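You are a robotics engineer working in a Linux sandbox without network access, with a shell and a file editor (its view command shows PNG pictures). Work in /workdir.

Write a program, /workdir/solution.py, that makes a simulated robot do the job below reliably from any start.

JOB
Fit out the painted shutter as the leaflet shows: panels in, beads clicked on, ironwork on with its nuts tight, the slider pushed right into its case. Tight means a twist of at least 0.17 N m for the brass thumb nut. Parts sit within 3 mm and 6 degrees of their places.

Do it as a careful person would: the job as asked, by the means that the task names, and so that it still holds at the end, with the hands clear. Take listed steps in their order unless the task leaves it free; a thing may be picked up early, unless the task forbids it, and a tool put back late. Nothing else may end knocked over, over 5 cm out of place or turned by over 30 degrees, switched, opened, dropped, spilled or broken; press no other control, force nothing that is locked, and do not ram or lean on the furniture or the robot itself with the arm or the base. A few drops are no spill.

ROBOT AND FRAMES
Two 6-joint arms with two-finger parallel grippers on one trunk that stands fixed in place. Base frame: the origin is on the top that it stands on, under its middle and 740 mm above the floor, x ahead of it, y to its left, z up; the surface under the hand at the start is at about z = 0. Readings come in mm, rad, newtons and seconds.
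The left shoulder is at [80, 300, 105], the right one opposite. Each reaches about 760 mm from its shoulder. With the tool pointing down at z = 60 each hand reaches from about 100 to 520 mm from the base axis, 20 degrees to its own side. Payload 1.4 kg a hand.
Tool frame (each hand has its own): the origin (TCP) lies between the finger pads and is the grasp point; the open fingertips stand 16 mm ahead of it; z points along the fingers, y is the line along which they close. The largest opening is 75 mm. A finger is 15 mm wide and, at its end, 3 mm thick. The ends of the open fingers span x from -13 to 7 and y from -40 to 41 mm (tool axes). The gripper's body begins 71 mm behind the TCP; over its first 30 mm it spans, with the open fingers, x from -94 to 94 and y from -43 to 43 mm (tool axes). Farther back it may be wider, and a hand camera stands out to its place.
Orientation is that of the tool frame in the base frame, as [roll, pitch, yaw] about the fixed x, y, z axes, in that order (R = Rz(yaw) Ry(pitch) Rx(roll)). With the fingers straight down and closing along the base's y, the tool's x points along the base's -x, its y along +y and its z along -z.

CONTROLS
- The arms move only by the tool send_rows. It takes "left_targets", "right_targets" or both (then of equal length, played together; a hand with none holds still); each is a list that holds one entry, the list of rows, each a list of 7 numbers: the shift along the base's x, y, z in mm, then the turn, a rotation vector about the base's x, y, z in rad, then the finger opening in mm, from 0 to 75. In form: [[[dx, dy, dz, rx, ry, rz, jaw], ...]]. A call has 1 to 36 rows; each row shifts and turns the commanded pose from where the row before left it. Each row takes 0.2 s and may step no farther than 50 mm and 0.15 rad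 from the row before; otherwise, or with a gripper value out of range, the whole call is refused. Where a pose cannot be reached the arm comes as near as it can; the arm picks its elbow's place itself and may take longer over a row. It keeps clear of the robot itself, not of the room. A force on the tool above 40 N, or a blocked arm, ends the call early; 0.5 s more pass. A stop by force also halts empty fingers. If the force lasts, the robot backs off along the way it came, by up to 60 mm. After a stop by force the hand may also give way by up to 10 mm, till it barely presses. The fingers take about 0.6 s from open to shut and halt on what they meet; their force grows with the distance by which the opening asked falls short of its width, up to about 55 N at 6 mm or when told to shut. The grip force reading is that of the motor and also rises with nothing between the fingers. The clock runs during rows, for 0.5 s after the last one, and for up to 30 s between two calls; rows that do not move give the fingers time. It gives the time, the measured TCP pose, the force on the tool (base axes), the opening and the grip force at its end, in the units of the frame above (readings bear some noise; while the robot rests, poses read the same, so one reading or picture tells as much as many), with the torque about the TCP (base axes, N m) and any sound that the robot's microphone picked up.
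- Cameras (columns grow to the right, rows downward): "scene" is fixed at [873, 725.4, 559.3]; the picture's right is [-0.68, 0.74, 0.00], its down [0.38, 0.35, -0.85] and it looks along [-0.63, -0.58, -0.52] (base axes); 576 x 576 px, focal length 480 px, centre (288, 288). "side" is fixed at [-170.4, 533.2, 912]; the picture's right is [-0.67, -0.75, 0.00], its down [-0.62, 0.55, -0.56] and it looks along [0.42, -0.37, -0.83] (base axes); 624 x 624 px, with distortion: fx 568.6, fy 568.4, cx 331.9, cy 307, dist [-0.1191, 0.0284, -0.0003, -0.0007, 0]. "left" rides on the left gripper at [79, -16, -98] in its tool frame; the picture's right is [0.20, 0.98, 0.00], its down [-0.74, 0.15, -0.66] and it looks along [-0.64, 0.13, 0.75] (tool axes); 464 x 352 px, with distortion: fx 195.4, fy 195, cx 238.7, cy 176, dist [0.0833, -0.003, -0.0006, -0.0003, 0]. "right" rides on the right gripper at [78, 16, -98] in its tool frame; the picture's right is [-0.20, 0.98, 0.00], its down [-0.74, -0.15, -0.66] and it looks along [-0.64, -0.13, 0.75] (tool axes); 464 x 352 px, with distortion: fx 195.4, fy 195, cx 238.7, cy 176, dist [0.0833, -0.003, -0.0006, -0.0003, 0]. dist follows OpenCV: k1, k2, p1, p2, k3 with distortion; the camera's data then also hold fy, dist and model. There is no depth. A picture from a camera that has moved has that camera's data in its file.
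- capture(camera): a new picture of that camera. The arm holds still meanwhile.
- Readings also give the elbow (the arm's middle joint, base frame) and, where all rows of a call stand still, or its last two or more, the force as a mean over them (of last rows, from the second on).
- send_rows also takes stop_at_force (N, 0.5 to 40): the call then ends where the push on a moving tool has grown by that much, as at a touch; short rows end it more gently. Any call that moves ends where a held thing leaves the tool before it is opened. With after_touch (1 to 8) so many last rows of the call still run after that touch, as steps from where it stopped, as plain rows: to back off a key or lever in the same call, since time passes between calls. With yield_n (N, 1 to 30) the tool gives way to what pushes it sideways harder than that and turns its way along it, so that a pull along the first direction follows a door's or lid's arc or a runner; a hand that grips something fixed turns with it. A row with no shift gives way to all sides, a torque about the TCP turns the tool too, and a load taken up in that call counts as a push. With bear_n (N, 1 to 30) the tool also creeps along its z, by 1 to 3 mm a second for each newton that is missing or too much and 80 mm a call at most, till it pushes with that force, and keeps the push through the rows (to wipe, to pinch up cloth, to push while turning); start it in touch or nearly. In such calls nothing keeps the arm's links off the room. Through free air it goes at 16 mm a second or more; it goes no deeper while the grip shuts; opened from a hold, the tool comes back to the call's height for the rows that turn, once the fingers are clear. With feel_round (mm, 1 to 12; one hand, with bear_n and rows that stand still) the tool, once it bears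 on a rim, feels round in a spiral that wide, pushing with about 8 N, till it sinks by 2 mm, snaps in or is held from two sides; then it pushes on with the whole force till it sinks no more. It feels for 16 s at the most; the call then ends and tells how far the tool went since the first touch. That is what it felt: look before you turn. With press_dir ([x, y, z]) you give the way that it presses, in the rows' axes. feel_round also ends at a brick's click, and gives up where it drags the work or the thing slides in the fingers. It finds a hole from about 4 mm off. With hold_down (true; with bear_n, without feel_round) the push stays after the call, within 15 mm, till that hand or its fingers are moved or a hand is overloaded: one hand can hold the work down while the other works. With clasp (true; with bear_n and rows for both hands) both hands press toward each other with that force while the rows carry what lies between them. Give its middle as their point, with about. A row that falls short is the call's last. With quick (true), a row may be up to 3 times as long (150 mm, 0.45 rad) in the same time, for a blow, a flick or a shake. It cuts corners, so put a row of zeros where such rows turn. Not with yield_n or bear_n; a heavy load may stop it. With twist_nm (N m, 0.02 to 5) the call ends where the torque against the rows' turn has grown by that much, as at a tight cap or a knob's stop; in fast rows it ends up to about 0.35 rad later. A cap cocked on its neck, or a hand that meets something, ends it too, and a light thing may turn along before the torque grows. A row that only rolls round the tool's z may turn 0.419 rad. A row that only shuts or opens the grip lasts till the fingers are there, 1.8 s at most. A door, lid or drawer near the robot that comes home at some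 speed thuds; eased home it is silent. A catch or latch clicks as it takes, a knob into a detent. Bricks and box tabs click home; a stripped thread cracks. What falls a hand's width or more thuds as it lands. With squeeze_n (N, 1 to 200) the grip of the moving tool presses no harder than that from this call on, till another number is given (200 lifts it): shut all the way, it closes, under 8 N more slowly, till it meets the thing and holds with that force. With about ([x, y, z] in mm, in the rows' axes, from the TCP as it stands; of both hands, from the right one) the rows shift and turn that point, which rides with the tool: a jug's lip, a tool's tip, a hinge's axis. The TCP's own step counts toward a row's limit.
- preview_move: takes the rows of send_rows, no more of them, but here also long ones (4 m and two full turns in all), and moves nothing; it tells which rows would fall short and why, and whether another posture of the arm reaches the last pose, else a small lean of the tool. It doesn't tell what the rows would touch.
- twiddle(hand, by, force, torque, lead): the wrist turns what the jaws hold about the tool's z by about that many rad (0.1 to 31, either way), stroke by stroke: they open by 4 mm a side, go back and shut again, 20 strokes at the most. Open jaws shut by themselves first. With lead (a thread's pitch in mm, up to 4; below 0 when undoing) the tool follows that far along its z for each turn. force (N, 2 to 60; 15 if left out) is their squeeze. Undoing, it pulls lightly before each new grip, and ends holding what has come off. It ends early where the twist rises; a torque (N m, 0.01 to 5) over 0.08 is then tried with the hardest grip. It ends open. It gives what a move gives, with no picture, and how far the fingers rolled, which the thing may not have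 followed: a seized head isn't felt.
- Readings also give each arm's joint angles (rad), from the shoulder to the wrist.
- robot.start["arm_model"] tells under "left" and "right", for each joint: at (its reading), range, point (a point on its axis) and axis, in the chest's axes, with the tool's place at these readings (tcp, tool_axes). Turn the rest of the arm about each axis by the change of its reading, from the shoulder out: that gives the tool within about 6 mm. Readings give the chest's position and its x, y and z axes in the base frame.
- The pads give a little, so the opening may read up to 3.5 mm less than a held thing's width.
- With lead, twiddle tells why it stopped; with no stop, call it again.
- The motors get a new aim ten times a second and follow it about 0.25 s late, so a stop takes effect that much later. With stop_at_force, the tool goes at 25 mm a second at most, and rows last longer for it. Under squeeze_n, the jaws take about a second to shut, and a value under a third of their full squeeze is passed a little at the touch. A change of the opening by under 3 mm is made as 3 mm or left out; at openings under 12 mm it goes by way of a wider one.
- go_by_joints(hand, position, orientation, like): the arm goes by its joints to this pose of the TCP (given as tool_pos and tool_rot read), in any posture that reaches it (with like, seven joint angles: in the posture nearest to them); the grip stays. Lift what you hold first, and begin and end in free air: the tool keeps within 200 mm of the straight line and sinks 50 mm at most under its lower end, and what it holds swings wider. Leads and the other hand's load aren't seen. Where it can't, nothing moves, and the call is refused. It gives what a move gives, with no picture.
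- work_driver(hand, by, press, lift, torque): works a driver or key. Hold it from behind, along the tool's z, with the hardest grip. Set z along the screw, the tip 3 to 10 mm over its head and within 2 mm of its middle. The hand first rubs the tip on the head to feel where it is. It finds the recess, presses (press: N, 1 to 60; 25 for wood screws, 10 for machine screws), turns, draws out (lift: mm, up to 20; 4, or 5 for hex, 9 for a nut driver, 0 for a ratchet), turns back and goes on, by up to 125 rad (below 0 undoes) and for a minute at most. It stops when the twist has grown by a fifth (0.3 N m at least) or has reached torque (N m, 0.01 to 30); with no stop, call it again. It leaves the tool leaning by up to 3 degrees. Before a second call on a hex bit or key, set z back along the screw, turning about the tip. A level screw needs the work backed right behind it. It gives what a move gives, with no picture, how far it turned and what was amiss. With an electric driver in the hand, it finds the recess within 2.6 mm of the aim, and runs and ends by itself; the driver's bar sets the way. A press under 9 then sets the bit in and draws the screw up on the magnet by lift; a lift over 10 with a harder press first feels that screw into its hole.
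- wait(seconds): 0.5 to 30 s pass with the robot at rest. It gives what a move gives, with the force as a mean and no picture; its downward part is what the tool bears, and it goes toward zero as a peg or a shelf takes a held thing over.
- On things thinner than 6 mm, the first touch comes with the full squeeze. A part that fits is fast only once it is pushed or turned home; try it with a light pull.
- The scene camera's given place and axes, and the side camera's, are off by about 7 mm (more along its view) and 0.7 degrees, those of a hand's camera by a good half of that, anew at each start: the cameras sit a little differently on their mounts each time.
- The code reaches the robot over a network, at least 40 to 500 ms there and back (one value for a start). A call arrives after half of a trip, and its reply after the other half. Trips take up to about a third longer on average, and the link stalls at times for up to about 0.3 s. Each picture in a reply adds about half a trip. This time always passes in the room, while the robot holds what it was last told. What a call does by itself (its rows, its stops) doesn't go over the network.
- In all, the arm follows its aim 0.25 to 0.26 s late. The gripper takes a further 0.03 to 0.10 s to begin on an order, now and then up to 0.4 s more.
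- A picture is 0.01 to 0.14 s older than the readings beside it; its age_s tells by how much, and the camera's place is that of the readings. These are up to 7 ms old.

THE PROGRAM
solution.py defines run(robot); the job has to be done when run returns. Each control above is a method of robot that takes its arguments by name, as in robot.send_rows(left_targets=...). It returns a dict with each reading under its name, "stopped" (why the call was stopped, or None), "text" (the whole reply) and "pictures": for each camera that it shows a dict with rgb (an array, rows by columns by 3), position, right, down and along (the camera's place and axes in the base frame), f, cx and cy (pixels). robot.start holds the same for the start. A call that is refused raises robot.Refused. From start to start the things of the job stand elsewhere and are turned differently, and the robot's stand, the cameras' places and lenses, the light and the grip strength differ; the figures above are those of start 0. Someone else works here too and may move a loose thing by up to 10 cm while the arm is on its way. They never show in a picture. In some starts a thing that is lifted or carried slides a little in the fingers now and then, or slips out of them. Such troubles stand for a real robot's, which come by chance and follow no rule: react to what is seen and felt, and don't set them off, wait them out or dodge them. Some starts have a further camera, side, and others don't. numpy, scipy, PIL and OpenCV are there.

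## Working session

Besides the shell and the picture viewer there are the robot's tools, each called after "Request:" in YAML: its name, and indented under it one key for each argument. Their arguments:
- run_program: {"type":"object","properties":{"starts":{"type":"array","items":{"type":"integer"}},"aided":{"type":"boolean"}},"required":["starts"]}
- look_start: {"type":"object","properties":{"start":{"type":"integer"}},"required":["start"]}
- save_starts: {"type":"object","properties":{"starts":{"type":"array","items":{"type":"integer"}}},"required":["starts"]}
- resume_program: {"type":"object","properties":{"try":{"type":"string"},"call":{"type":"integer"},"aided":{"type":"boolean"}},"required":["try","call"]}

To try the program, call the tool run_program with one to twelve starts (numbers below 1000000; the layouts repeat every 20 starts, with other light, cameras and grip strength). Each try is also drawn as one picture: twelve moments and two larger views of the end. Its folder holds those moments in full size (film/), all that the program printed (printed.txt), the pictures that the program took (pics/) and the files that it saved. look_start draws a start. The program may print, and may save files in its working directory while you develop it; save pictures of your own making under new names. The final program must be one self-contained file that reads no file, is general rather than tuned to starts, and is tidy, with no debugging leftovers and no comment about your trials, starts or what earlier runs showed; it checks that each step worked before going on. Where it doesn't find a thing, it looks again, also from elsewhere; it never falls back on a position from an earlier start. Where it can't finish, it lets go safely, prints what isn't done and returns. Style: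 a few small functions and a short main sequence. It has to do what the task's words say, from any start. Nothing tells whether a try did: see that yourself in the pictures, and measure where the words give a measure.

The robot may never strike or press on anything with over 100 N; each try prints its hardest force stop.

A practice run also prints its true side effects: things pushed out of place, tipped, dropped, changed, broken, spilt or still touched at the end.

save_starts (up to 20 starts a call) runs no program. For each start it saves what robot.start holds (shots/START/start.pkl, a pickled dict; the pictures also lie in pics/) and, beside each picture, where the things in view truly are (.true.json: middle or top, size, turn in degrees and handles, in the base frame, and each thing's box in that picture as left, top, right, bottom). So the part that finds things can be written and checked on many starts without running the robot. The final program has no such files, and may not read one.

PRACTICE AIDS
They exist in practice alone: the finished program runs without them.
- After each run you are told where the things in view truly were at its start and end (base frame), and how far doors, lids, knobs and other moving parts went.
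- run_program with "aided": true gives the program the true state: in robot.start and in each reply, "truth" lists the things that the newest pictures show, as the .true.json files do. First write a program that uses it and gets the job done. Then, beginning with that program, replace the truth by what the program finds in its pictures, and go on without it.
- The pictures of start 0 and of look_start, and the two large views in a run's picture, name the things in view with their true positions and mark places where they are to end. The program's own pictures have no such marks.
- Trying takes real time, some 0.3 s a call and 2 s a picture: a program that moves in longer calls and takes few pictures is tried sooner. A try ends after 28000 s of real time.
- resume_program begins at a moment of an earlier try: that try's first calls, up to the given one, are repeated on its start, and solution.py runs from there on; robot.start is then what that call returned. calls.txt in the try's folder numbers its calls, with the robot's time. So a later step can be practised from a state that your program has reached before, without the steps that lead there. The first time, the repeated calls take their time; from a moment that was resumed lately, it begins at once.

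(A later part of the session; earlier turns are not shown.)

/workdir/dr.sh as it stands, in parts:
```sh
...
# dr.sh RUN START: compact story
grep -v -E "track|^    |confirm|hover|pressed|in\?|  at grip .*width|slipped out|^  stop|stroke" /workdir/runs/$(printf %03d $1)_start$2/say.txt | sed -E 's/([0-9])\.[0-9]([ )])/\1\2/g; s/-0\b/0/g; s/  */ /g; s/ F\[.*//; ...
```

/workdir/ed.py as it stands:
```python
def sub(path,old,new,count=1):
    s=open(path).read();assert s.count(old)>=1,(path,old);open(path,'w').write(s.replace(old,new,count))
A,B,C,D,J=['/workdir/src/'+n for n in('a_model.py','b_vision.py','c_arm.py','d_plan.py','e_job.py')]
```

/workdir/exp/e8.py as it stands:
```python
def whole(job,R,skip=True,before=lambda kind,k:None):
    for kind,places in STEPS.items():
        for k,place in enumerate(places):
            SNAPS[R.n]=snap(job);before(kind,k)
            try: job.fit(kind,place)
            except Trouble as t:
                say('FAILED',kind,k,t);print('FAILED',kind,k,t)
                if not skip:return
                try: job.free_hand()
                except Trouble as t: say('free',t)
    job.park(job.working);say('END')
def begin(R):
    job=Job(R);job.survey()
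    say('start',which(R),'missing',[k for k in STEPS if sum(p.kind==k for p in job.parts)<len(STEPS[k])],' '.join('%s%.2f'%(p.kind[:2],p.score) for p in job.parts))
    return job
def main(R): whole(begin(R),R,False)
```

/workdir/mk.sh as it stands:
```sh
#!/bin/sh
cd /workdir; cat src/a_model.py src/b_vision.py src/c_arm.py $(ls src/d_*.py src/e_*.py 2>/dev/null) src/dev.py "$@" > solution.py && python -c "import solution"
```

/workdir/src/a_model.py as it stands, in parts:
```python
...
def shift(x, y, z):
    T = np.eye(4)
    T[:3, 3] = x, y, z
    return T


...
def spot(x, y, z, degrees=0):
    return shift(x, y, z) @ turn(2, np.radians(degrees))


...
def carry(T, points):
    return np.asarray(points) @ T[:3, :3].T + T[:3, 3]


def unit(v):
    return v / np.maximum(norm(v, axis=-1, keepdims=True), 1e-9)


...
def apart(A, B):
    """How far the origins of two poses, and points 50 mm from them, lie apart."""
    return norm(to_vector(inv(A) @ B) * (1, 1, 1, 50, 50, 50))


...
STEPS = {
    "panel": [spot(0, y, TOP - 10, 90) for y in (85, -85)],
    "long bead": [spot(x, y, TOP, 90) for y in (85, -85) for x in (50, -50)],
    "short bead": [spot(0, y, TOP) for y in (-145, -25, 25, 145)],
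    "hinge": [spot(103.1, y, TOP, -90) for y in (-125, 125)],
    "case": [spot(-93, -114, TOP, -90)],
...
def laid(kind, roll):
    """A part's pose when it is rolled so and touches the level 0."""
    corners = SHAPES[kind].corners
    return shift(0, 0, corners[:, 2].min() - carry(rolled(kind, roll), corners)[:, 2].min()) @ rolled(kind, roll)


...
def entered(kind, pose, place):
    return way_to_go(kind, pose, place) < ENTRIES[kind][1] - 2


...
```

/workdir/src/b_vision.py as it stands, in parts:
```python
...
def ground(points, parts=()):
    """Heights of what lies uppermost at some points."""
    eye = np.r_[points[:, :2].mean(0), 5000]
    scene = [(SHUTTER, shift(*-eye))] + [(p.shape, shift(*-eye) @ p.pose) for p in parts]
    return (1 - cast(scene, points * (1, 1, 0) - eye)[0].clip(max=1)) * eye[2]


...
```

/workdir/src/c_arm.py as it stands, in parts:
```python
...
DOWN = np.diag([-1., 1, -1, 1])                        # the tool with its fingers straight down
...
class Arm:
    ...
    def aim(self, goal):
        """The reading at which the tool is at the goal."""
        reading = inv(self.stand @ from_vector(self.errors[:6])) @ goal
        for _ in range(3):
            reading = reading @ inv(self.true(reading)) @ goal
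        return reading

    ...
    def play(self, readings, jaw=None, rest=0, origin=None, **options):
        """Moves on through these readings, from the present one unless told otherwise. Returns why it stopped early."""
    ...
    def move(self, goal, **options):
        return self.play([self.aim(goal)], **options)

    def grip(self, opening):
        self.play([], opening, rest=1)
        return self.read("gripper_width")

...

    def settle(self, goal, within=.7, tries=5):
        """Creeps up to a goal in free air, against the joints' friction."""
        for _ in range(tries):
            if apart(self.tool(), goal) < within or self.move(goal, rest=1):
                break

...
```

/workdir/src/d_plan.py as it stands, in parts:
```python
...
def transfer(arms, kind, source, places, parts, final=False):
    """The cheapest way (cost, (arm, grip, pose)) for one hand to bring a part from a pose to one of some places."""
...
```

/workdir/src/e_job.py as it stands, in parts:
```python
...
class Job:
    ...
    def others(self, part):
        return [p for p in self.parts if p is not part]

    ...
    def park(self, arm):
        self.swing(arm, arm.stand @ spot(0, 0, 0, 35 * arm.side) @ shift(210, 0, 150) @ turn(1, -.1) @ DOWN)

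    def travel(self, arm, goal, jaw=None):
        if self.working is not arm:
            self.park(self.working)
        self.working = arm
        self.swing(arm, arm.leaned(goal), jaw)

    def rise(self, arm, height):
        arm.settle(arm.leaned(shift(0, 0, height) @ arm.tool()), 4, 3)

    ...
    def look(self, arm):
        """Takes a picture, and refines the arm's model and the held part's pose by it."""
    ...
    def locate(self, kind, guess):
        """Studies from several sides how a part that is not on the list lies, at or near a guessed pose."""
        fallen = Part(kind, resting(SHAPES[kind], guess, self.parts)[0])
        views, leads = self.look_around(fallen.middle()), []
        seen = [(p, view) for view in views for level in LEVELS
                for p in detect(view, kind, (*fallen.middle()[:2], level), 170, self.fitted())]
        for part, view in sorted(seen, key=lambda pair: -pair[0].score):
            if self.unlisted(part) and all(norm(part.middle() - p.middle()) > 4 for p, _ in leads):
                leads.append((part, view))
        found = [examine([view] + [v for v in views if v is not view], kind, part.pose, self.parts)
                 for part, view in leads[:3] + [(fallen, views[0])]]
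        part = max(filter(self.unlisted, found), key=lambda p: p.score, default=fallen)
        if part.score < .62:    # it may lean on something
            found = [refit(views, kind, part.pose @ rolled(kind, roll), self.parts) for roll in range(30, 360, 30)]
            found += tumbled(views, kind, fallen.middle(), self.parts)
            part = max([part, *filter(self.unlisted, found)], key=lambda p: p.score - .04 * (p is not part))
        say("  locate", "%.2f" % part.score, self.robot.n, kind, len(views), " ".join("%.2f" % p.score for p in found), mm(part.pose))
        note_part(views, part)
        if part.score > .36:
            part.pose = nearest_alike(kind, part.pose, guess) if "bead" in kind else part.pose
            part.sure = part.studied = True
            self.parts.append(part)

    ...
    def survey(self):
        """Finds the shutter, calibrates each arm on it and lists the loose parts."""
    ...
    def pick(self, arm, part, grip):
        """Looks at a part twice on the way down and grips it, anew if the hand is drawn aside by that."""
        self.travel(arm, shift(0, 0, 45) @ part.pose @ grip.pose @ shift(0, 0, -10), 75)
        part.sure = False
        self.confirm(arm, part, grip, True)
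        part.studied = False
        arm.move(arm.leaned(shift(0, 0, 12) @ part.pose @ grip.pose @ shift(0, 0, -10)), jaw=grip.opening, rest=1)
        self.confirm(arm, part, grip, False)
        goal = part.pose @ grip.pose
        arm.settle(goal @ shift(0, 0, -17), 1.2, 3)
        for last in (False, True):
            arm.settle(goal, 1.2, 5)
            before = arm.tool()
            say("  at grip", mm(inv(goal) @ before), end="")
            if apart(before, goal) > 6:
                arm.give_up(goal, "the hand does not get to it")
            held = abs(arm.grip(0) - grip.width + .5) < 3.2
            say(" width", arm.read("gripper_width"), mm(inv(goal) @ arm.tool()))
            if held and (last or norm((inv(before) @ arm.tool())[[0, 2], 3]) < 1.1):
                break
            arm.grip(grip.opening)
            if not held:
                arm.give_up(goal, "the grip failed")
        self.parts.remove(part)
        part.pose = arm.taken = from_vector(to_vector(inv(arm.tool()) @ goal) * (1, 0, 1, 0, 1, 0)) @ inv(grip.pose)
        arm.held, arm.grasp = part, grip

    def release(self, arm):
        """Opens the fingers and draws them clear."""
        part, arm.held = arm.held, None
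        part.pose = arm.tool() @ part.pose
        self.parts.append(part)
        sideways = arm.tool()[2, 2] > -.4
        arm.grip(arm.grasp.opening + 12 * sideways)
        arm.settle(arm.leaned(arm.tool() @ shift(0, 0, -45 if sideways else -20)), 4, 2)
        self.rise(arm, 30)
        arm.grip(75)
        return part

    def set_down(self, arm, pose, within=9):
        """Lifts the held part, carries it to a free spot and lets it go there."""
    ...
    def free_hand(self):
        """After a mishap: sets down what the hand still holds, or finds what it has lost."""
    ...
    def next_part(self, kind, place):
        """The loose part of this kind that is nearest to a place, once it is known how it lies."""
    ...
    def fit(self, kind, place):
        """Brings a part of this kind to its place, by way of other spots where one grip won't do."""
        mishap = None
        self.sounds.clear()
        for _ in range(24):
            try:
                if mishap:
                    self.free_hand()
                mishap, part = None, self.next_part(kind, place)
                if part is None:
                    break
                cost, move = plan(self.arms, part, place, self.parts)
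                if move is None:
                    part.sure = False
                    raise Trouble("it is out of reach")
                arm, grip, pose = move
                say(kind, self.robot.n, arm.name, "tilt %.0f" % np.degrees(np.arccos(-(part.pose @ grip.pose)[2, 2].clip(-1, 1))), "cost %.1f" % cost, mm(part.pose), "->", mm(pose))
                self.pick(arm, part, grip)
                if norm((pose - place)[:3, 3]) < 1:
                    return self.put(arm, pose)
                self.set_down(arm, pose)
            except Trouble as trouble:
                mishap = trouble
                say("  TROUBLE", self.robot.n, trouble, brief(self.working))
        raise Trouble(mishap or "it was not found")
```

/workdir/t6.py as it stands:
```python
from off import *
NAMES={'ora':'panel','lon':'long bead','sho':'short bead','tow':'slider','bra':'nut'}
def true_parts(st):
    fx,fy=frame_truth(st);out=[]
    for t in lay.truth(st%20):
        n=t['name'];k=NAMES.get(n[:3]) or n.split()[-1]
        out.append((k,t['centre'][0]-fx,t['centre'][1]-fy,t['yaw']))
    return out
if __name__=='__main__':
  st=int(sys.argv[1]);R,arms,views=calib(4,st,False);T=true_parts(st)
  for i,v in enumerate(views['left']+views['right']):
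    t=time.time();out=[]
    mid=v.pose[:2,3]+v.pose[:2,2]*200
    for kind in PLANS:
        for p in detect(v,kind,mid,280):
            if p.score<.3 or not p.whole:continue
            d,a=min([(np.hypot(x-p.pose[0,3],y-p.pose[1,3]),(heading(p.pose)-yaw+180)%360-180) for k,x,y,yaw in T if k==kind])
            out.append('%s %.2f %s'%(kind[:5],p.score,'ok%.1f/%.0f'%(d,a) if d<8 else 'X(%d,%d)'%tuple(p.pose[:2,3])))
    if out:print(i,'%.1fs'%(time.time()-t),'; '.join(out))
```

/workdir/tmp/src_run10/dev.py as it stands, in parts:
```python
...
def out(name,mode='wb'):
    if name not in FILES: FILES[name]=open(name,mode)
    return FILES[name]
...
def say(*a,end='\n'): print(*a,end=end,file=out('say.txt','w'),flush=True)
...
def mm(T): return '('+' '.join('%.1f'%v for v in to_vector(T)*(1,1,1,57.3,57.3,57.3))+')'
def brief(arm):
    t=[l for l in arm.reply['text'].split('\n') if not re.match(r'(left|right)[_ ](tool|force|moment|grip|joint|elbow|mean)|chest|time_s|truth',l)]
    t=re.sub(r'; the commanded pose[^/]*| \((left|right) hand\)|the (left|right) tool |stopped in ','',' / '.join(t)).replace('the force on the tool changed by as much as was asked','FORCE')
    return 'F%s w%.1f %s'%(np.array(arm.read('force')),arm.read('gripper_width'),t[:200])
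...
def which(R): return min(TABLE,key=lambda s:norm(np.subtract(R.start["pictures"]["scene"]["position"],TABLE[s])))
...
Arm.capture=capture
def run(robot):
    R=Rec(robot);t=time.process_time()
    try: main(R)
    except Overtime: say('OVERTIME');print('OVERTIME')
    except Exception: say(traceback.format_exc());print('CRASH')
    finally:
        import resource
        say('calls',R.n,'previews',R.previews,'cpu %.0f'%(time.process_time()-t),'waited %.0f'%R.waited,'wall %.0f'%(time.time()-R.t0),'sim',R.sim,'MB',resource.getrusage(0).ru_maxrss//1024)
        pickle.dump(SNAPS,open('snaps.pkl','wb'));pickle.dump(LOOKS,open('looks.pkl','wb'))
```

```bash
cd /workdir && python - <<'E'
from ed import *
sub(C,'''    def settle(self, goal, within=.7, tries=5):
        """Creeps up to a goal in free air, against the joints' friction."""
        for _ in range(tries):
            if apart(self.tool(), goal) < within or self.move(goal, rest=1):
''','''    def settle(self, goal, within=.7, tries=5, **options):
        """Creeps up to a goal in free air, against the joints' friction."""
        for _ in range(tries):
            if apart(self.tool(), goal) < within or self.move(goal, rest=1, **options):
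''')
sub(J,"arm.settle(goal, 1.2, 5)\n","arm.settle(goal, 1.2, 5, stop_at_force=20)\n")
sub(J,"if part.score < .62:    # it may","if part.score < .66:    # it may")
sub(J,'''    def release(self, arm):''','''    def drag(self, arm, part, grip):
        """Draws a part that cannot be gripped out into the open, with the shut fingertips on its top."""
        skin, tool = carry(part.pose, part.shape.skin), part.pose @ grip.pose

        def hemmed_in(way):
            return sum((ground(skin + t * way, self.others(part)) - skin[:, 2].min()).clip(0).mean() for t in (.5, 1, 1.5))

        ways = [25 * spot(0, 0, 0, degrees)[:3, 0] for degrees in range(0, 360, 30)]
        way = min(ways, key=lambda w: hemmed_in(w) - abs(w @ tool[:3, 1]) / 100 + w @ unit(tool[:3, 3]) / 500)
        part.sure = False
        arm.shunned.clear()
        self.travel(arm, tool @ shift(0, 0, -50), 0)
        self.look(arm)
        arm.settle(tool @ shift(0, 0, -25), 1, 3)
        arm.move(tool, stop_at_force=8)
        say("  drag", self.robot.n, way, mm(inv(tool) @ arm.tool()), brief(arm))
        arm.play([arm.aim(shift(*t * way) @ arm.tool()) for t in np.linspace(0, 1, 10)], bear_n=6)
        self.rise(arm, 30)

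    def release(self, arm):''')
sub(J,'''                self.pick(arm, part, grip)
''','''                failures = sum(norm((part.pose @ grip.pose - bad)[:3, 3]) < 35 for bad in arm.shunned)
                if failures > 2 and not entered(kind, part.pose, place):
                    self.drag(arm, part, grip)
                    continue
                self.pick(arm, part, grip)
''')
open(J,'a').write('''
    def withdraw(self):
        """Sets down whatever is still held and takes the hand out of the way."""
        for _ in range(3):
            try:
                self.working.lost = None
                self.free_hand()
                return self.park(self.working)
            except Trouble as trouble:
                print(f"The {self.working.name} hand is not clear yet: {trouble}.")
''')
open('src/f_run.py','w').write('''

def run(robot):
    job, steps = Job(robot), [(kind, place) for kind, places in STEPS.items() for place in places]
    try:
        job.survey()
        while steps:
            job.fit(*steps[0])
            steps.pop(0)
        print("The shutter is fitted out.")
    except Trouble as trouble:
        print(f"Stopped before a {steps[0][0]} was fitted: {trouble}.")
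        print("Not done:", ", ".join(kind for kind, _ in steps))
    finally:
        job.withdraw()
''')
E
grep -n "DROP 430" -A6 runs/011_start6/say.txt | cut -c1-150; head -3 runs/011_start6/calls.txt; grep -v preview runs/011_start6/calls.txt | sed -n '420,442p' | cut -c1-110; ls exp; grep -l restore exp/*
```

```text
151:  DROP 430 3
152-  TROUBLE 431 it slipped out of the fingers F[ 1.1 -0.1  0.1] w0.0 
153-  locate 0.81 438 short bead 3 0.81 0.81 0.20 0.00 (21.8 219.1 17.9 91.0 0.8 1.6)
154-short bead 438 left tilt 1 cost 12.0 (22.2 205.4 17.7 -89.0 -1.5 0.8) -> (-93.4 80.0 41.1 -23.5 23.5 -87.8)
155-  confirm 440 0.84 (-0.1 0.0 -0.3 0.1 0.1 -0.0) 0.00
156-  confirm 442 0.71 (-0.3 0.0 0.0 0.1 0.1 -0.0) 0.00
157-  at grip (2.6 -0.4 -14.8 0.7 -0.3 0.1)  TROUBLE 446 the hand does not get to it F[ 2.1  0.2 16.6] w26.2 stops so far: 1, the hardest at 56 N / ro
1 2.3 s send_rows
2 4.5 s send_rows
3 5.0 s capture
1036 1137.8 s send_rows
1037 1139.3 s send_rows
1038 1139.8 s capture
1039 1143.2 s send_rows
1040 1143.8 s capture
1041 1145.9 s send_rows
1042 1146.3 s capture
1043 1148.2 s send_rows
1044 1149.7 s send_rows
1045 1151.0 s send_rows
1046 1152.3 s send_rows
1047 1155.3 s send_rows
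1048 1156.8 s send_rows
1049 1159.6 s send_rows
1050 1160.1 s capture
1051 1164.1 s send_rows
1052 1164.6 s capture
1053 1168.8 s send_rows
1054 1169.2 s capture
1296 1296.0 s send_rows
1297 1296.5 s capture
1298 1299.0 s send_rows
1299 1299.4 s capture
base.py
e1.py
e2.py
e3.py
e4.py
e5.py
e6.py
e8.py
e9.py
full.py
```

```bash
cd /workdir && cat > exp/e10.py <<'E'
def wall_test(job,R):
    class Done(BaseException):pass
    def put(self,arm,place):
        say('  PICKED');self.free_hand();self.parts[-1].fitted=True;raise Done
    Job.put=put
    for kind,roll,x in (('short bead',0,20),('short bead',90,-20),('short bead',0,-20),('short bead',-90,20)):
        try:
            part=job.next_part(kind,spot(0,200,0));target=spot(x,232,9,0)@laid(kind,roll*.6)
            cost,move=transfer(job.arms,kind,part.pose,[target,spot(x,232,9,180)@laid(kind,roll*.6)],job.others(part))
            arm,grip,pose=move;say(kind,'to wall',cost,mm(pose));job.pick(arm,part,grip);job.set_down(arm,pose)
            push=spot(x,270,9+16+3,0)@DOWN
            job.travel(arm,shift(0,0,45)@push,0);job.look(arm);arm.settle(push);arm.move(shift(0,-50,0)@push,stop_at_force=6);arm.move(push);job.rise(arm,40)
            part.pose=spot(x,210,9,0);part.sure=False
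            job.fit(kind,STEPS[kind][3])
        except Done:pass
        except Trouble as t:say('FAILED',t);job.free_hand()
def main(R):
    job=begin(R)
    if which(R)==4: wall_test(job,R)
    else: whole(job,R,False)
E
./mk.sh exp/e8.py exp/e10.py; python - <<'E'
from t6 import true_parts
print([(k,round(x),round(y),round(a)) for k,x,y,a in true_parts(4)])
E
```

```text
[('panel', -95, 425, 81), ('panel', 34, 382, -90), ('hinge', 155, 395, -90), ('hinge', 155, 287, -90), ('handle', 185, 105, -90), ('case', 185, -104, -90), ('slider', 185, -317, -90), ('long bead', -25, -305, -90), ('long bead', 23, -305, -90), ('long bead', 71, -305, -90), ('long bead', 119, -305, -90), ('short bead', -88, 290, -90), ('short bead', -88, 243, -90), ('short bead', 34, 290, -90), ('short bead', 34, 243, -90), ('nut', -87, -363, -56)]
```

```bash
cd /workdir && cat > exp/e10.py <<'E'
def wall_test(job,R):
    kind='short bead'
    for k,(roll,x) in enumerate(((0,20),(90,20),(0,-10),(-90,20))):
        try:
            part=job.next_part(kind,spot(0,200,0));target=spot(x,232,9,0)@laid(kind,roll*.7)
            cost,move=transfer(job.arms,kind,part.pose,[target,spot(x,232,9,180)@laid(kind,roll*.7)],job.others(part))
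            arm,grip,pose=move;say(kind,'to wall',cost,mm(pose));job.pick(arm,part,grip);job.set_down(arm,pose)
            push=spot(x,266,9+16+3,0)@DOWN
            job.travel(arm,shift(0,0,45)@push,0);job.look(arm);arm.settle(push);arm.move(shift(0,-50,0)@push,stop_at_force=8);arm.move(push);job.rise(arm,40)
            part.pose=spot(x,210,9,0);part.sure=False
            job.fit(kind,STEPS[kind][3-k])
        except (Trouble,TypeError) as t:say('FAILED',t);job.free_hand()
def main(R):
    job=begin(R)
    if which(R)==4: wall_test(job,R)
    else: whole(job,R,False)
E
./mk.sh exp/e8.py exp/e10.py
```

```text
(no output)
```

Request:
run_program:
  starts: [4,14,37,38]
  aided: true

```text
start 4: the program ran to its end; ended at 966 s after 724 calls; force stops 26, the hardest at 54 N; side effects: none; picture: runs/012_start4/film.png
truly, at the start (base frame, mm): orange shutter panel middle [232.0, 390.0, 20.0], turned 81.0 degrees; orange shutter panel middle [361.0, 347.0, 20.0], turned -90.0 degrees; black shutter hinge middle [482.0, 360.0, 17.0], turned -90.0 degrees; black shutter hinge middle [482.0, 252.0, 17.0], turned -90.0 degrees; black bow handle middle [512.0, 70.0, 31.0], turned -90.0 degrees; black tower bolt case middle [512.0, -139.0, 18.0], turned -90.0 degrees; tower bolt slider middle [512.0, -352.0, 26.0], turned -90.0 degrees; long teal bead strip middle [302.0, -340.0, 16.0], turned -90.0 degrees; long teal bead strip middle [350.0, -340.0, 16.0], turned -90.0 degrees; long teal bead strip middle [398.0, -340.0, 16.0], turned -90.0 degrees; long teal bead strip middle [446.0, -340.0, 16.0], turned -90.0 degrees; short teal bead strip middle [239.0, 255.0, 16.0], turned -90.0 degrees; short teal bead strip middle [239.0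, 208.0, 16.0], turned -90.0 degrees; short teal bead strip middle [361.0, 255.0, 16.0], turned -90.0 degrees; short teal bead strip middle [361.0, 208.0, 16.0], turned -90.0 degrees; brass thumb nut middle [240.0, -398.0, 19.0], turned -56.0 degrees
truly, at the end (base frame, mm): orange shutter panel middle [232.0, 390.0, 20.0], turned 82.0 degrees; orange shutter panel middle [361.0, 347.0, 20.0], turned -90.0 degrees; black shutter hinge middle [482.0, 360.0, 17.0], turned -90.0 degrees; black shutter hinge middle [482.0, 252.0, 17.0], turned -90.0 degrees; black bow handle middle [512.0, 70.0, 31.0], turned -90.0 degrees; black tower bolt case middle [512.0, -139.0, 18.0], turned -90.0 degrees; tower bolt slider middle [512.0, -353.0, 26.0], turned -90.0 degrees; long teal bead strip middle [302.0, -340.0, 16.0], turned -90.0 degrees; long teal bead strip middle [350.0, -340.0, 16.0], turned -90.0 degrees; long teal bead strip middle [398.0, -340.0, 16.0], turned -90.0 degrees; long teal bead strip middle [446.0, -340.0, 16.0], turned -90.0 degrees; short teal bead strip middle [239.0, 255.0, 16.0], turned -90.0 degrees; short teal bead strip middle [239.0, 208.0, 16.0], turned -90.0 degrees; short teal bead strip middle [361.0, 255.0, 16.0], turned -90.0 degrees; short teal bead strip middle [346.0, 174.0, 16.0], turned -90.0 degrees; brass thumb nut middle [240.0, -398.0, 19.0], turned -56.0 degrees

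start 14: the program ran to its end; ended at 2513 s after 2689 calls; force stops 0; side effects: none; picture: runs/012_start14/film.png
truly, at the start (base frame, mm): orange shutter panel middle [239.0, 447.0, 20.0], turned -90.0 degrees; orange shutter panel middle [361.0, 447.0, 20.0], turned -90.0 degrees; black shutter hinge middle [509.0, 483.0, 17.0], turned -125.0 degrees; black shutter hinge middle [509.0, 350.0, 17.0], turned -79.0 degrees; black bow handle middle [512.0, 170.0, 31.0], turned -90.0 degrees; black tower bolt case middle [512.0, -39.0, 18.0], turned -90.0 degrees; tower bolt slider middle [512.0, -252.0, 26.0], turned -90.0 degrees; long teal bead strip middle [302.0, -240.0, 16.0], turned -90.0 degrees; long teal bead strip middle [350.0, -240.0, 16.0], turned -90.0 degrees; long teal bead strip middle [398.0, -240.0, 16.0], turned -90.0 degrees; long teal bead strip middle [446.0, -240.0, 16.0], turned -90.0 degrees; short teal bead strip middle [178.0, 214.0, 16.0], turned -177.0 degrees; short teal bead strip middle [227.0, 340.0, 16.0], turned 30.0 degrees; short teal bead strip middle [361.0, 355.0, 16.0], turned -90.0 degrees; short teal bead strip middle [363.0, 320.0, 16.0], turned -87.0 degrees; brass thumb nut middle [235.0, -299.0, 19.0], turned 133.0 degrees
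truly, at the end (base frame, mm): orange shutter panel middle [327.0, -19.0, 38.0], turned 90.0 degrees; orange shutter panel middle [327.0, 150.0, 38.0], turned 90.0 degrees; black shutter hinge middle [431.0, 190.0, 45.0], turned -90.0 degrees; black shutter hinge middle [430.0, -61.0, 45.0], turned -91.0 degrees; black bow handle middle [234.0, 160.0, 59.0], turned 90.0 degrees; black tower bolt case middle [234.0, -48.0, 46.0], turned -90.0 degrees; tower bolt slider middle [233.0, -85.0, 58.0], turned -90.0 degrees; long teal bead strip middle [277.0, 150.0, 44.0], turned -90.0 degrees; long teal bead strip middle [377.0, -20.0, 44.0], turned -90.0 degrees; long teal bead strip middle [377.0, 150.0, 44.0], turned -90.0 degrees; long teal bead strip middle [277.0, -20.0, 44.0], turned -90.0 degrees; short teal bead strip middle [327.0, -80.0, 44.0], turned -91.0 degrees; short teal bead strip middle [327.0, 210.0, 44.0], turned -90.0 degrees; short teal bead strip middle [327.0, 90.0, 44.0], turned -91.0 degrees; short teal bead strip middle [327.0, 40.0, 44.0], turned -90.0 degrees; brass thumb nut middle [415.0, 190.0, 51.0], turned -28.0 degrees

start 37: the program ran to its end; ended at 2086 s after 1315 calls; force stops 2, the hardest at 44 N; side effects: none; picture: runs/012_start37/film.png
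truly, at the start (base frame, mm): orange shutter panel middle [221.0, 202.0, 20.0], turned -170.0 degrees; orange shutter panel middle [370.0, 241.0, 17.0], turned -113.0 degrees; black shutter hinge middle [511.0, 201.0, 17.0], turned 68.0 degrees; black shutter hinge middle [481.0, 85.0, 17.0], turned 68.0 degrees; black bow handle middle [512.0, -130.0, 31.0], turned -90.0 degrees; black tower bolt case middle [512.0, -339.0, 18.0], turned -90.0 degrees; tower bolt slider middle [512.0, -552.0, 26.0], turned -90.0 degrees; long teal bead strip middle [302.0, -540.0, 16.0], turned -90.0 degrees; long teal bead strip middle [350.0, -540.0, 16.0], turned -90.0 degrees; long teal bead strip middle [398.0, -540.0, 16.0], turned -90.0 degrees; long teal bead strip middle [446.0, -540.0, 16.0], turned -90.0 degrees; short teal bead strip middle [140.0, -69.0, 12.0], turned -81.0 degrees; short teal bead strip middle [207.0, 7.0, 16.0], turned -100.0 degrees; short teal bead strip middle [361.0, 55.0, 16.0], turned -90.0 degrees; short teal bead strip middle [361.0, 8.0, 16.0], turned -90.0 degrees; brass thumb nut middle [238.0, -663.0, 19.0], turned -151.0 degrees
truly, at the end (base frame, mm): orange shutter panel middle [327.0, -150.0, 38.0], turned 90.0 degrees; orange shutter panel middle [327.0, -320.0, 38.0], turned -90.0 degrees; black shutter hinge middle [429.0, -110.0, 45.0], turned -90.0 degrees; black shutter hinge middle [430.0, -360.0, 45.0], turned -90.0 degrees; black bow handle middle [234.0, -140.0, 59.0], turned -91.0 degrees; black tower bolt case middle [233.0, -348.0, 46.0], turned -90.0 degrees; tower bolt slider middle [234.0, -384.0, 58.0], turned -90.0 degrees; long teal bead strip middle [277.0, -149.0, 44.0], turned 90.0 degrees; long teal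 bead strip middle [377.0, -320.0, 44.0], turned -90.0 degrees; long teal bead strip middle [377.0, -150.0, 44.0], turned -90.0 degrees; long teal bead strip middle [277.0, -319.0, 44.0], turned -90.0 degrees; short teal bead strip middle [326.0, -379.0, 44.0], turned -90.0 degrees; short teal bead strip middle [327.0, -209.0, 44.0], turned 90.0 degrees; short teal bead strip middle [327.0, -89.0, 44.0], turned -90.0 degrees; short teal bead strip middle [327.0, -259.0, 44.0], turned -89.0 degrees; brass thumb nut middle [234.0, -219.0, 51.0], turned -64.0 degrees

start 38: the program ran to its end; ended at 4148 s after 4022 calls; force stops 0; side effects: none; picture: runs/012_start38/film.png
truly, at the start (base frame, mm): orange shutter panel middle [230.0, 480.0, 20.0], turned -112.0 degrees; orange shutter panel middle [377.0, 543.0, 20.0], turned -15.0 degrees; black shutter hinge middle [506.0, 500.0, 17.0], turned 92.0 degrees; black shutter hinge middle [482.0, 402.0, 17.0], turned -90.0 degrees; black bow handle middle [512.0, 220.0, 31.0], turned -90.0 degrees; black tower bolt case middle [512.0, 11.0, 18.0], turned -90.0 degrees; tower bolt slider middle [512.0, -202.0, 26.0], turned -90.0 degrees; long teal bead strip middle [302.0, -190.0, 16.0], turned -90.0 degrees; long teal bead strip middle [350.0, -190.0, 16.0], turned -90.0 degrees; long teal bead strip middle [398.0, -190.0, 16.0], turned -90.0 degrees; long teal bead strip middle [446.0, -190.0, 16.0], turned -90.0 degrees; short teal bead strip middle [218.0, 389.0, 16.0], turned -90.0 degrees; short teal bead strip middle [239.0, 358.0, 16.0], turned -90.0 degrees; short teal bead strip middle [360.0, 427.0, 16.0], turned 133.0 degrees; short teal bead strip middle [390.0, 355.0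, 16.0], turned 80.0 degrees; brass thumb nut middle [264.0, -241.0, 19.0], turned -175.0 degrees
truly, at the end (base frame, mm): orange shutter panel middle [327.0, 200.0, 38.0], turned -90.0 degrees; orange shutter panel middle [327.0, 30.0, 38.0], turned -90.0 degrees; black shutter hinge middle [430.0, 241.0, 45.0], turned -90.0 degrees; black shutter hinge middle [430.0, -11.0, 45.0], turned -90.0 degrees; black bow handle middle [235.0, 210.0, 59.0], turned 90.0 degrees; black tower bolt case middle [234.0, 1.0, 46.0], turned -90.0 degrees; tower bolt slider middle [512.0, -203.0, 26.0], turned -90.0 degrees; long teal bead strip middle [277.0, 200.0, 44.0], turned -90.0 degrees; long teal bead strip middle [377.0, 30.0, 44.0], turned -90.0 degrees; long teal bead strip middle [377.0, 200.0, 44.0], turned -90.0 degrees; long teal bead strip middle [277.0, 30.0, 44.0], turned -90.0 degrees; short teal bead strip middle [327.0, 140.0, 44.0], turned -90.0 degrees; short teal bead strip middle [327.0, 90.0, 44.0], turned -90.0 degrees; short teal bead strip middle [327.0, 260.0, 44.0], turned 90.0 degrees; short teal bead strip middle [327.0, -30.0, 44.0], turned 90.0 degrees; brass thumb nut middle [415.0, 240.0, 51.0], turned -107.0 degrees
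FAILED nut 2 it is out of reach
```

```bash
cd /workdir; sed -n '4,45p' runs/012_start4/say.txt | grep -v -E "track|confirm" | cut -c1-170; tail -3 runs/012_start4/say.txt | cut -c1-150; for s in 14 37 38; do echo == $s; grep -E "TROUBLE|FAILED|calls|locate|search|drag" runs/012_start$s/say.txt | sed -E 's/(locate [0-9.]+ [0-9]+ [a-z ]+[0-9]) [0-9. ]*/\1 /' | cut -c1-150 | head -24; done
```

```text
short bead to wall 0.0 (20.0 232.0 9.0 0.0 0.0 0.0)
  at grip (0.0 -0.2 0.9 -0.1 -0.1 -0.0) width 17.0 (0.2 -0.1 1.1 -0.1 -0.1 -0.0)
  set down 44 (-0.6 -0.9 -0.8 0.0 -0.0 0.2) F[ 0.  -0.6  8.8] w17.0 
  locate 0.82 64 short bead 3 0.82 0.82 0.05 0.82 (18.4 210.8 8.9 0.6 -0.2 -0.4)
short bead 64 left tilt 1 cost 15.0 (18.4 210.8 8.9 0.6 -0.2 -0.4) -> (0.0 145.0 36.7 0.0 0.0 0.0)
  at grip (1.1 1.2 -23.7 0.4 -0.1 0.1)  TROUBLE 72 the hand does not get to it F[ 0.9  1.7 16. ] w30.0 stops so far: 1, the hardest at 48 N / row 1: the force on the tool
  locate 0.78 80 short bead 3 0.78 0.06 0.08 0.78 (18.4 210.7 9.0 0.4 -0.4 -0.6)
short bead 80 left tilt 1 cost 16.7 (18.4 210.7 9.0 0.4 -0.4 -0.6) -> (0.0 145.0 36.7 0.0 0.0 0.0)
  at grip (1.0 -0.8 -23.4 1.0 0.0 -0.1)  TROUBLE 88 the hand does not get to it F[ 1.1  1.4 14.7] w29.5 stops so far: 2, the hardest at 48 N / row 1: the force on the too
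  locate 0.80 96 short bead 3 0.80 0.06 0.80 (18.5 210.8 9.0 0.8 -0.3 -0.5)
short bead 96 left tilt 15 cost 17.6 (18.5 210.8 9.0 0.8 -0.3 -0.5) -> (0.0 145.0 36.7 0.0 0.0 0.0)
  at grip (-1.7 0.2 -25.0 0.7 -0.5 0.4)  TROUBLE 104 the hand does not get to it F[-1.3  1.9 18.9] w30.3 stops so far: 4, the hardest at 48 N / row 1: the force on the to
  locate 0.79 112 short bead 3 0.79 0.55 0.05 0.79 (18.5 210.8 8.9 0.9 -0.3 -0.4)
short bead 112 left tilt 30 cost 18.1 (18.5 210.8 8.9 0.9 -0.3 -0.4) -> (-90.0 120.0 36.7 -0.0 -0.0 -90.0)
  drag 118 [ 0. 25.  0.] (-2.7 0.5 -12.7 -0.2 -0.4 0.1) F[ 0.4 -0.7  1.2] w0.0 stops so far: 4, the hardest at 48 N / row 1: FORCE
  locate 0.76 126 short bead 3 0.76 0.06 0.76 (18.6 210.6 8.9 0.7 -0.4 -0.5)
short bead 126 left tilt 1 cost 15.1 (18.6 210.6 8.9 0.7 -0.4 -0.5) -> (0.0 145.0 36.7 0.0 0.0 0.0)
  at grip (5.0 1.2 -23.5 0.4 1.0 0.0)  TROUBLE 134 the hand does not get to it F[ 0.   1.2 15.1] w29.8 stops so far: 5, the hardest at 54 N / row 1: the force on the tool
  locate 0.79 142 short bead 3 0.79 0.06 0.79 (18.5 210.6 9.0 0.5 -0.2 -0.4)
short bead 142 left tilt 1 cost 16.8 (18.5 210.6 9.0 0.5 -0.2 -0.4) -> (0.0 145.0 36.7 0.0 0.0 0.0)
  at grip (4.3 0.9 -23.0 0.8 0.9 -0.1)  TROUBLE 150 the hand does not get to it F[ 1.3  1.3 14.8] w30.3 stops so far: 6, the hardest at 54 N / row 1: the force on the too
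  locate 0.77 158 short bead 3 0.77 0.05 0.08 0.77 (18.6 210.6 9.0 0.4 -0.2 -0.4)
short bead 158 left tilt 15 cost 17.3 (18.6 210.6 9.0 0.4 -0.2 -0.4) -> (0.0 145.0 36.7 0.0 0.0 0.0)
  at grip (-3.5 -0.2 -24.6 0.4 -0.9 0.1)  TROUBLE 166 the hand does not get to it F[-2.2  2.7 17.5] w30.2 stops so far: 7, the hardest at 54 N / row 1: the force on the t
  locate 0.78 174 short bead 3 0.78 0.50 0.05 0.78 (18.5 210.6 9.1 0.5 -0.2 -0.5)
short bead 174 left tilt 15 cost 17.6 (18.5 210.6 9.1 0.5 -0.2 -0.5) -> (0.0 160.0 36.7 0.0 0.0 0.0)
  drag 178 [ 0. 25.  0.] (-0.2 -0.4 -11.5 -0.1 -0.0 0.0) F[-0.3  0.5  4.5] w0.0 stops so far: 7, the hardest at 54 N / row 1: FORCE
  confirm 467 0.78 (-0.9 -0.6 0.2 0.0 -0.1 0.0) 0.00
  at grip (-3.8 -0.0 -23.9 0.4 -1.0 -0.1)FAILED the hand does not get to it
calls 473 previews 251 cpu 396 waited 1069 wall 1635 sim 965.6 MB 160
== 14
  locate 0.77 228 short bead 3 (-149.4 149.5 8.4 -0.7 -1.3 93.2)
  TROUBLE 528 it lies otherwise than it seemed F[ 0.  -0.1  0.6] w35.8 
  locate 0.67 535 nut 3 (-183.8 -199.5 -0.3 -0.9 -0.7 0.3)
  TROUBLE 539 it lies otherwise than it seemed F[ 0.9 -0.1  0.2] w35.8 
  locate 0.65 546 nut 3 (-183.9 -199.5 -0.2 -0.9 -0.3 0.9)
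  TROUBLE 548 it lies otherwise than it seemed F[-0.7  0.8  0.5] w74.7 
  locate 0.68 555 nut 3 (-183.9 -199.5 -0.0 -0.7 0.0 0.8)
  drag 560 [12.5 21.7  0. ] (1.0 -1.7 -10.9 0.3 0.4 0.0) F[-0.9  0.2  0.9] w0.0 row 1: FORCE
  locate 0.86 568 nut 3 (-181.7 -195.8 5.9 18.2 81.6 133.7)
  locate 0.72 591 nut 3 (-188.4 -119.5 -0.1 -2.4 0.2 134.7)
calls 1363 previews 1326 cpu 723 waited 4240 wall 5364 sim 2512.8 MB 161
== 37
  locate 0.63 70 panel 3 (43.9 475.5 5.9 -5.2 3.0 67.5)
  TROUBLE 368 the grip failed F[1.6 0.5 0.4] w27.0 
  locate 0.50 376 hinge 3 (213.1 317.7 8.3 -0.5 -0.4 3.9)
  locate 0.54 405 hinge 3 (2.6 239.2 9.0 -0.3 -0.1 -90.4)
  TROUBLE 912 it does not sit fast in its place F[ 0.3 -0.4  0.3] w75.0 stops so far: 3, the hardest at 44 N
  locate 0.78 919 nut 3 (-93.1 14.9 43.9 -1.0 -0.1 1.9)
  TROUBLE 1080 it has turned in the fingers F[ 0.9 -0.6 -1.1] w14.8 stops so far: 3, the hardest at 44 N
calls 1119 previews 196 cpu 438 waited 3452 wall 4110 sim 2086.4 MB 160
== 38
  TROUBLE 404 it lies otherwise than it seemed F[-3.1  1.5 -0.8] w74.5 
  locate 0.45 411 case 3 (185.3 -104.1 8.7 -0.3 0.8 -90.1)
  TROUBLE 414 it lies otherwise than it seemed F[ 0.5 -0.4  0.3] w74.5 
  locate 0.52 422 case 3 (185.4 -104.1 9.3 0.2 -0.2 -90.0)
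  TROUBLE 683 it does not sit fast in its place F[ 0.4 -0.4 -0.9] w75.1 
  locate 0.71 696 nut 3 (74.7 -132.9 52.7 86.2 34.1 21.1)
  locate 0.75 726 nut 3 (-99.5 -241.4 20.3 68.4 69.6 70.3)
  TROUBLE 738 it slipped out of the fingers F[ 0.5  0.8 -0.6] w0.0 row 2: the held thing left the tool
  locate 0.81 745 nut 3 (-215.9 -315.1 11.3 48.8 -93.9 -94.3)
  TROUBLE 1378 it does not sit fast in its place F[ 1.5 -0.8 -1.5] w75.1 
  locate 0.79 1389 nut 3 (88.5 -125.1 41.3 -0.5 -1.4 -0.6)
  TROUBLE 1456 it is out of reach F[ 0.7 -0.8  0.1] w74.7 
  locate 0.65 1467 nut 3 (-215.3 -314.9 10.8 49.0 -93.6 -93.8)
  TROUBLE 1467 it is out of reach F[0.  0.4 1.3] w74.9 
  locate 0.69 1474 nut 3 (-215.3 -315.0 10.4 49.8 -93.4 -93.1)
  TROUBLE 1474 it is out of reach F[0.2 0.2 0. ] w74.9 
  locate 0.65 1481 nut 3 (-215.4 -314.9 10.6 49.7 -92.8 -93.1)
  TROUBLE 1481 it is out of reach F[0.3 0.2 0.1] w74.9 
  locate 0.69 1488 nut 3 (-215.4 -315.0 10.4 49.6 -93.3 -93.3)
  TROUBLE 1488 it is out of reach F[-0.5  0.4  0.3] w74.9 
  locate 0.67 1495 nut 3 (-215.7 -315.0 10.5 48.9 -93.8 -94.1)
  TROUBLE 1495 it is out of reach F[-0.1  0.   0.6] w74.9 
  locate 0.67 1502 nut 3 (-215.4 -315.0 10.6 49.7 -92.9 -93.2)
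  TROUBLE 1502 it is out of reach F[0.2 0.4 0.8] w74.9 
```

```bash
cd /workdir && cat cl.py; python cl.py 12 4 114 121; python cl.py 12 4 177 181; grep -n "^nut" runs/012_start38/say.txt | cut -c1-120 | head -12
```

```text
"""cl.py RUN START FROM TO: calls in brief"""
import sys,pickle,re,numpy as np,lg
np.set_printoptions(precision=1,suppress=True,linewidth=200)
L=lg.log(int(sys.argv[1]),int(sys.argv[2]))
for i in range(int(sys.argv[3]),int(sys.argv[4])+1):
    n,k,r=L[i]
    if n=='capture':
        t=[(x['name'][-8:],x.get('centre')) for x in r.get('truth',[]) if len(sys.argv)>5 and sys.argv[5] in x['name']]
        print(i,'cap',k['camera'],t);continue
    a='left' if 'left_targets' in k or k.get('hand')=='left' else 'right'
    rows=k.get(a+'_targets',[[]])[0];o={x:v for x,v in k.items() if 'targets' not in x and x!='press_dir'}
    print(i,a[0],len(rows),'d',np.sum(rows,0)[:3] if rows else '','jaw',rows[-1][6] if rows else '',o or '','t%.0f'%r['time_s'],np.array(r[a+'_tool_pos']),'F',np.array(r[a+'_force']),'M',r[a+'_moment'][2],'w',r[a+'_gripper_width'],'g',r[a+'_grip_force'],(r['stopped'] or '')[:50],r.get('heard',''))
114 cap left []
115 l 2 d [ 12.5  -0.1 -19.6] jaw 0.0  t266 [355.4 170.3  54.2] F [-0.7 -1.4  0.2] M -0.02 w 0.0 g 44.2  
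116 l 2 d [-0.3  1.2 -1.7] jaw 0.0  t267 [355.4 172.   51.3] F [ 0.1 -0.4  0. ] M 0.01 w 0.0 g 44.8  
117 l 2 d [-0.3 -0.5  1.2] jaw 0.0  t268 [355.4 172.   51.7] F [-0.5 -0.8  0.1] M 0.03 w 0.0 g 44.5  
118 l 1 d [ 12.1  -0.3 -21.1] jaw 0.0 {'stop_at_force': 8} t269 [363.5 172.1  43.1] F [ 0.4 -0.7  1.2] M -0.02 w 0.0 g 44.4 stopped in row 1 (left hand): the force on the too 
119 l 10 d [ 0.1 25.5 -0.1] jaw 0.0 {'bear_n': 6} t272 [366.2 196.2  38.5] F [ 1.  -0.5  0.1] M -0.04 w 0.0 g 44.4  
120 l 2 d [ 0.3  0.1 30.3] jaw 0.0  t273 [366.3 197.5  66.7] F [-1.   0.5 -1.1] M 0.01 w 0.0 g 44.6  
121 l 9 d [-49.4 -57.9  41.1] jaw 75.0  t275 [315.7 138.1 110.5] F [-1.2  0.7 -1.3] M -0.02 w 74.5 g 0.0  
177 l 2 d [  6.9  -0.3 -24.1] jaw 0.0  t388 [363.5 171.4  54.1] F [-0.2  0.5 -0.1] M 0.0 w 0.0 g 41.2  
178 l 1 d [  6.9   0.2 -24.4] jaw 0.0 {'stop_at_force': 8} t390 [367.7 171.1  40.9] F [-0.3  0.5  4.5] M -0.01 w 0.0 g 41.7 stopped in row 1 (left hand): the force on the too 
179 l 10 d [ 0.1 25.5 -0.1] jaw 0.0 {'bear_n': 6} t392 [368.2 195.3  37.6] F [ 0.8 -0.3  0.1] M 0.03 w 0.0 g 41.1  
180 l 2 d [ 0.3  0.2 30.2] jaw 0.0  t393 [369.6 196.2  68.5] F [-0.1 -0.3 -0.4] M -0.02 w 0.0 g 41.3  
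181 l 9 d [-52.4 -56.7  38.6] jaw 75.0  t396 [317.1 139.4 105.3] F [ 1.2 -0.3 -0.3] M 0.02 w 74.5 g 0.0  
165:nut 485 right tilt 0 cost 3.4 (-63.5 -356.2 9.0 0.0 -0.0 -0.5) -> (-90.0 -240.0 9.0 0.0 0.0 0.0)
171:nut 503 left tilt 0 cost 0.4 (-90.2 -240.1 9.0 0.0 0.0 -0.0) -> (88.3 125.0 39.7 0.0 0.0 80.0)
191:nut 618 right tilt 0 cost 6.8 (87.8 -417.8 9.0 0.0 0.0 0.2) -> (-90.0 -240.0 9.0 0.0 0.0 0.0)
197:nut 639 left tilt 0 cost 3.9 (-89.4 -239.0 9.0 0.0 0.0 -0.2) -> (88.3 -125.0 39.7 0.0 0.0 40.0)
212:nut 696 left tilt 20 cost 6.1 (74.7 -132.9 52.7 86.2 34.1 21.1) -> (-99.8 -240.0 20.7 69.3 69.3 69.3)
220:nut 726 right tilt 24 cost 6.9 (-99.5 -241.4 20.3 68.4 69.6 70.3) -> (-92.4 -240.0 10.7 11.0 11.0 89.5)
227:nut 745 right tilt 0 cost 6.8 (30.9 -418.0 9.0 0.0 0.0 0.1) -> (-90.0 -240.0 9.0 0.0 0.0 0.0)
233:nut 762 left tilt 0 cost 3.9 (-90.8 -239.7 9.0 0.0 0.0 -0.0) -> (88.3 -125.0 39.7 0.0 0.0 40.0)
295:nut 1389 left tilt 1 cost 3.9 (88.5 -125.1 41.3 -0.5 -1.4 -0.6) -> (88.3 -125.0 39.7 0.0 0.0 0.0)
```

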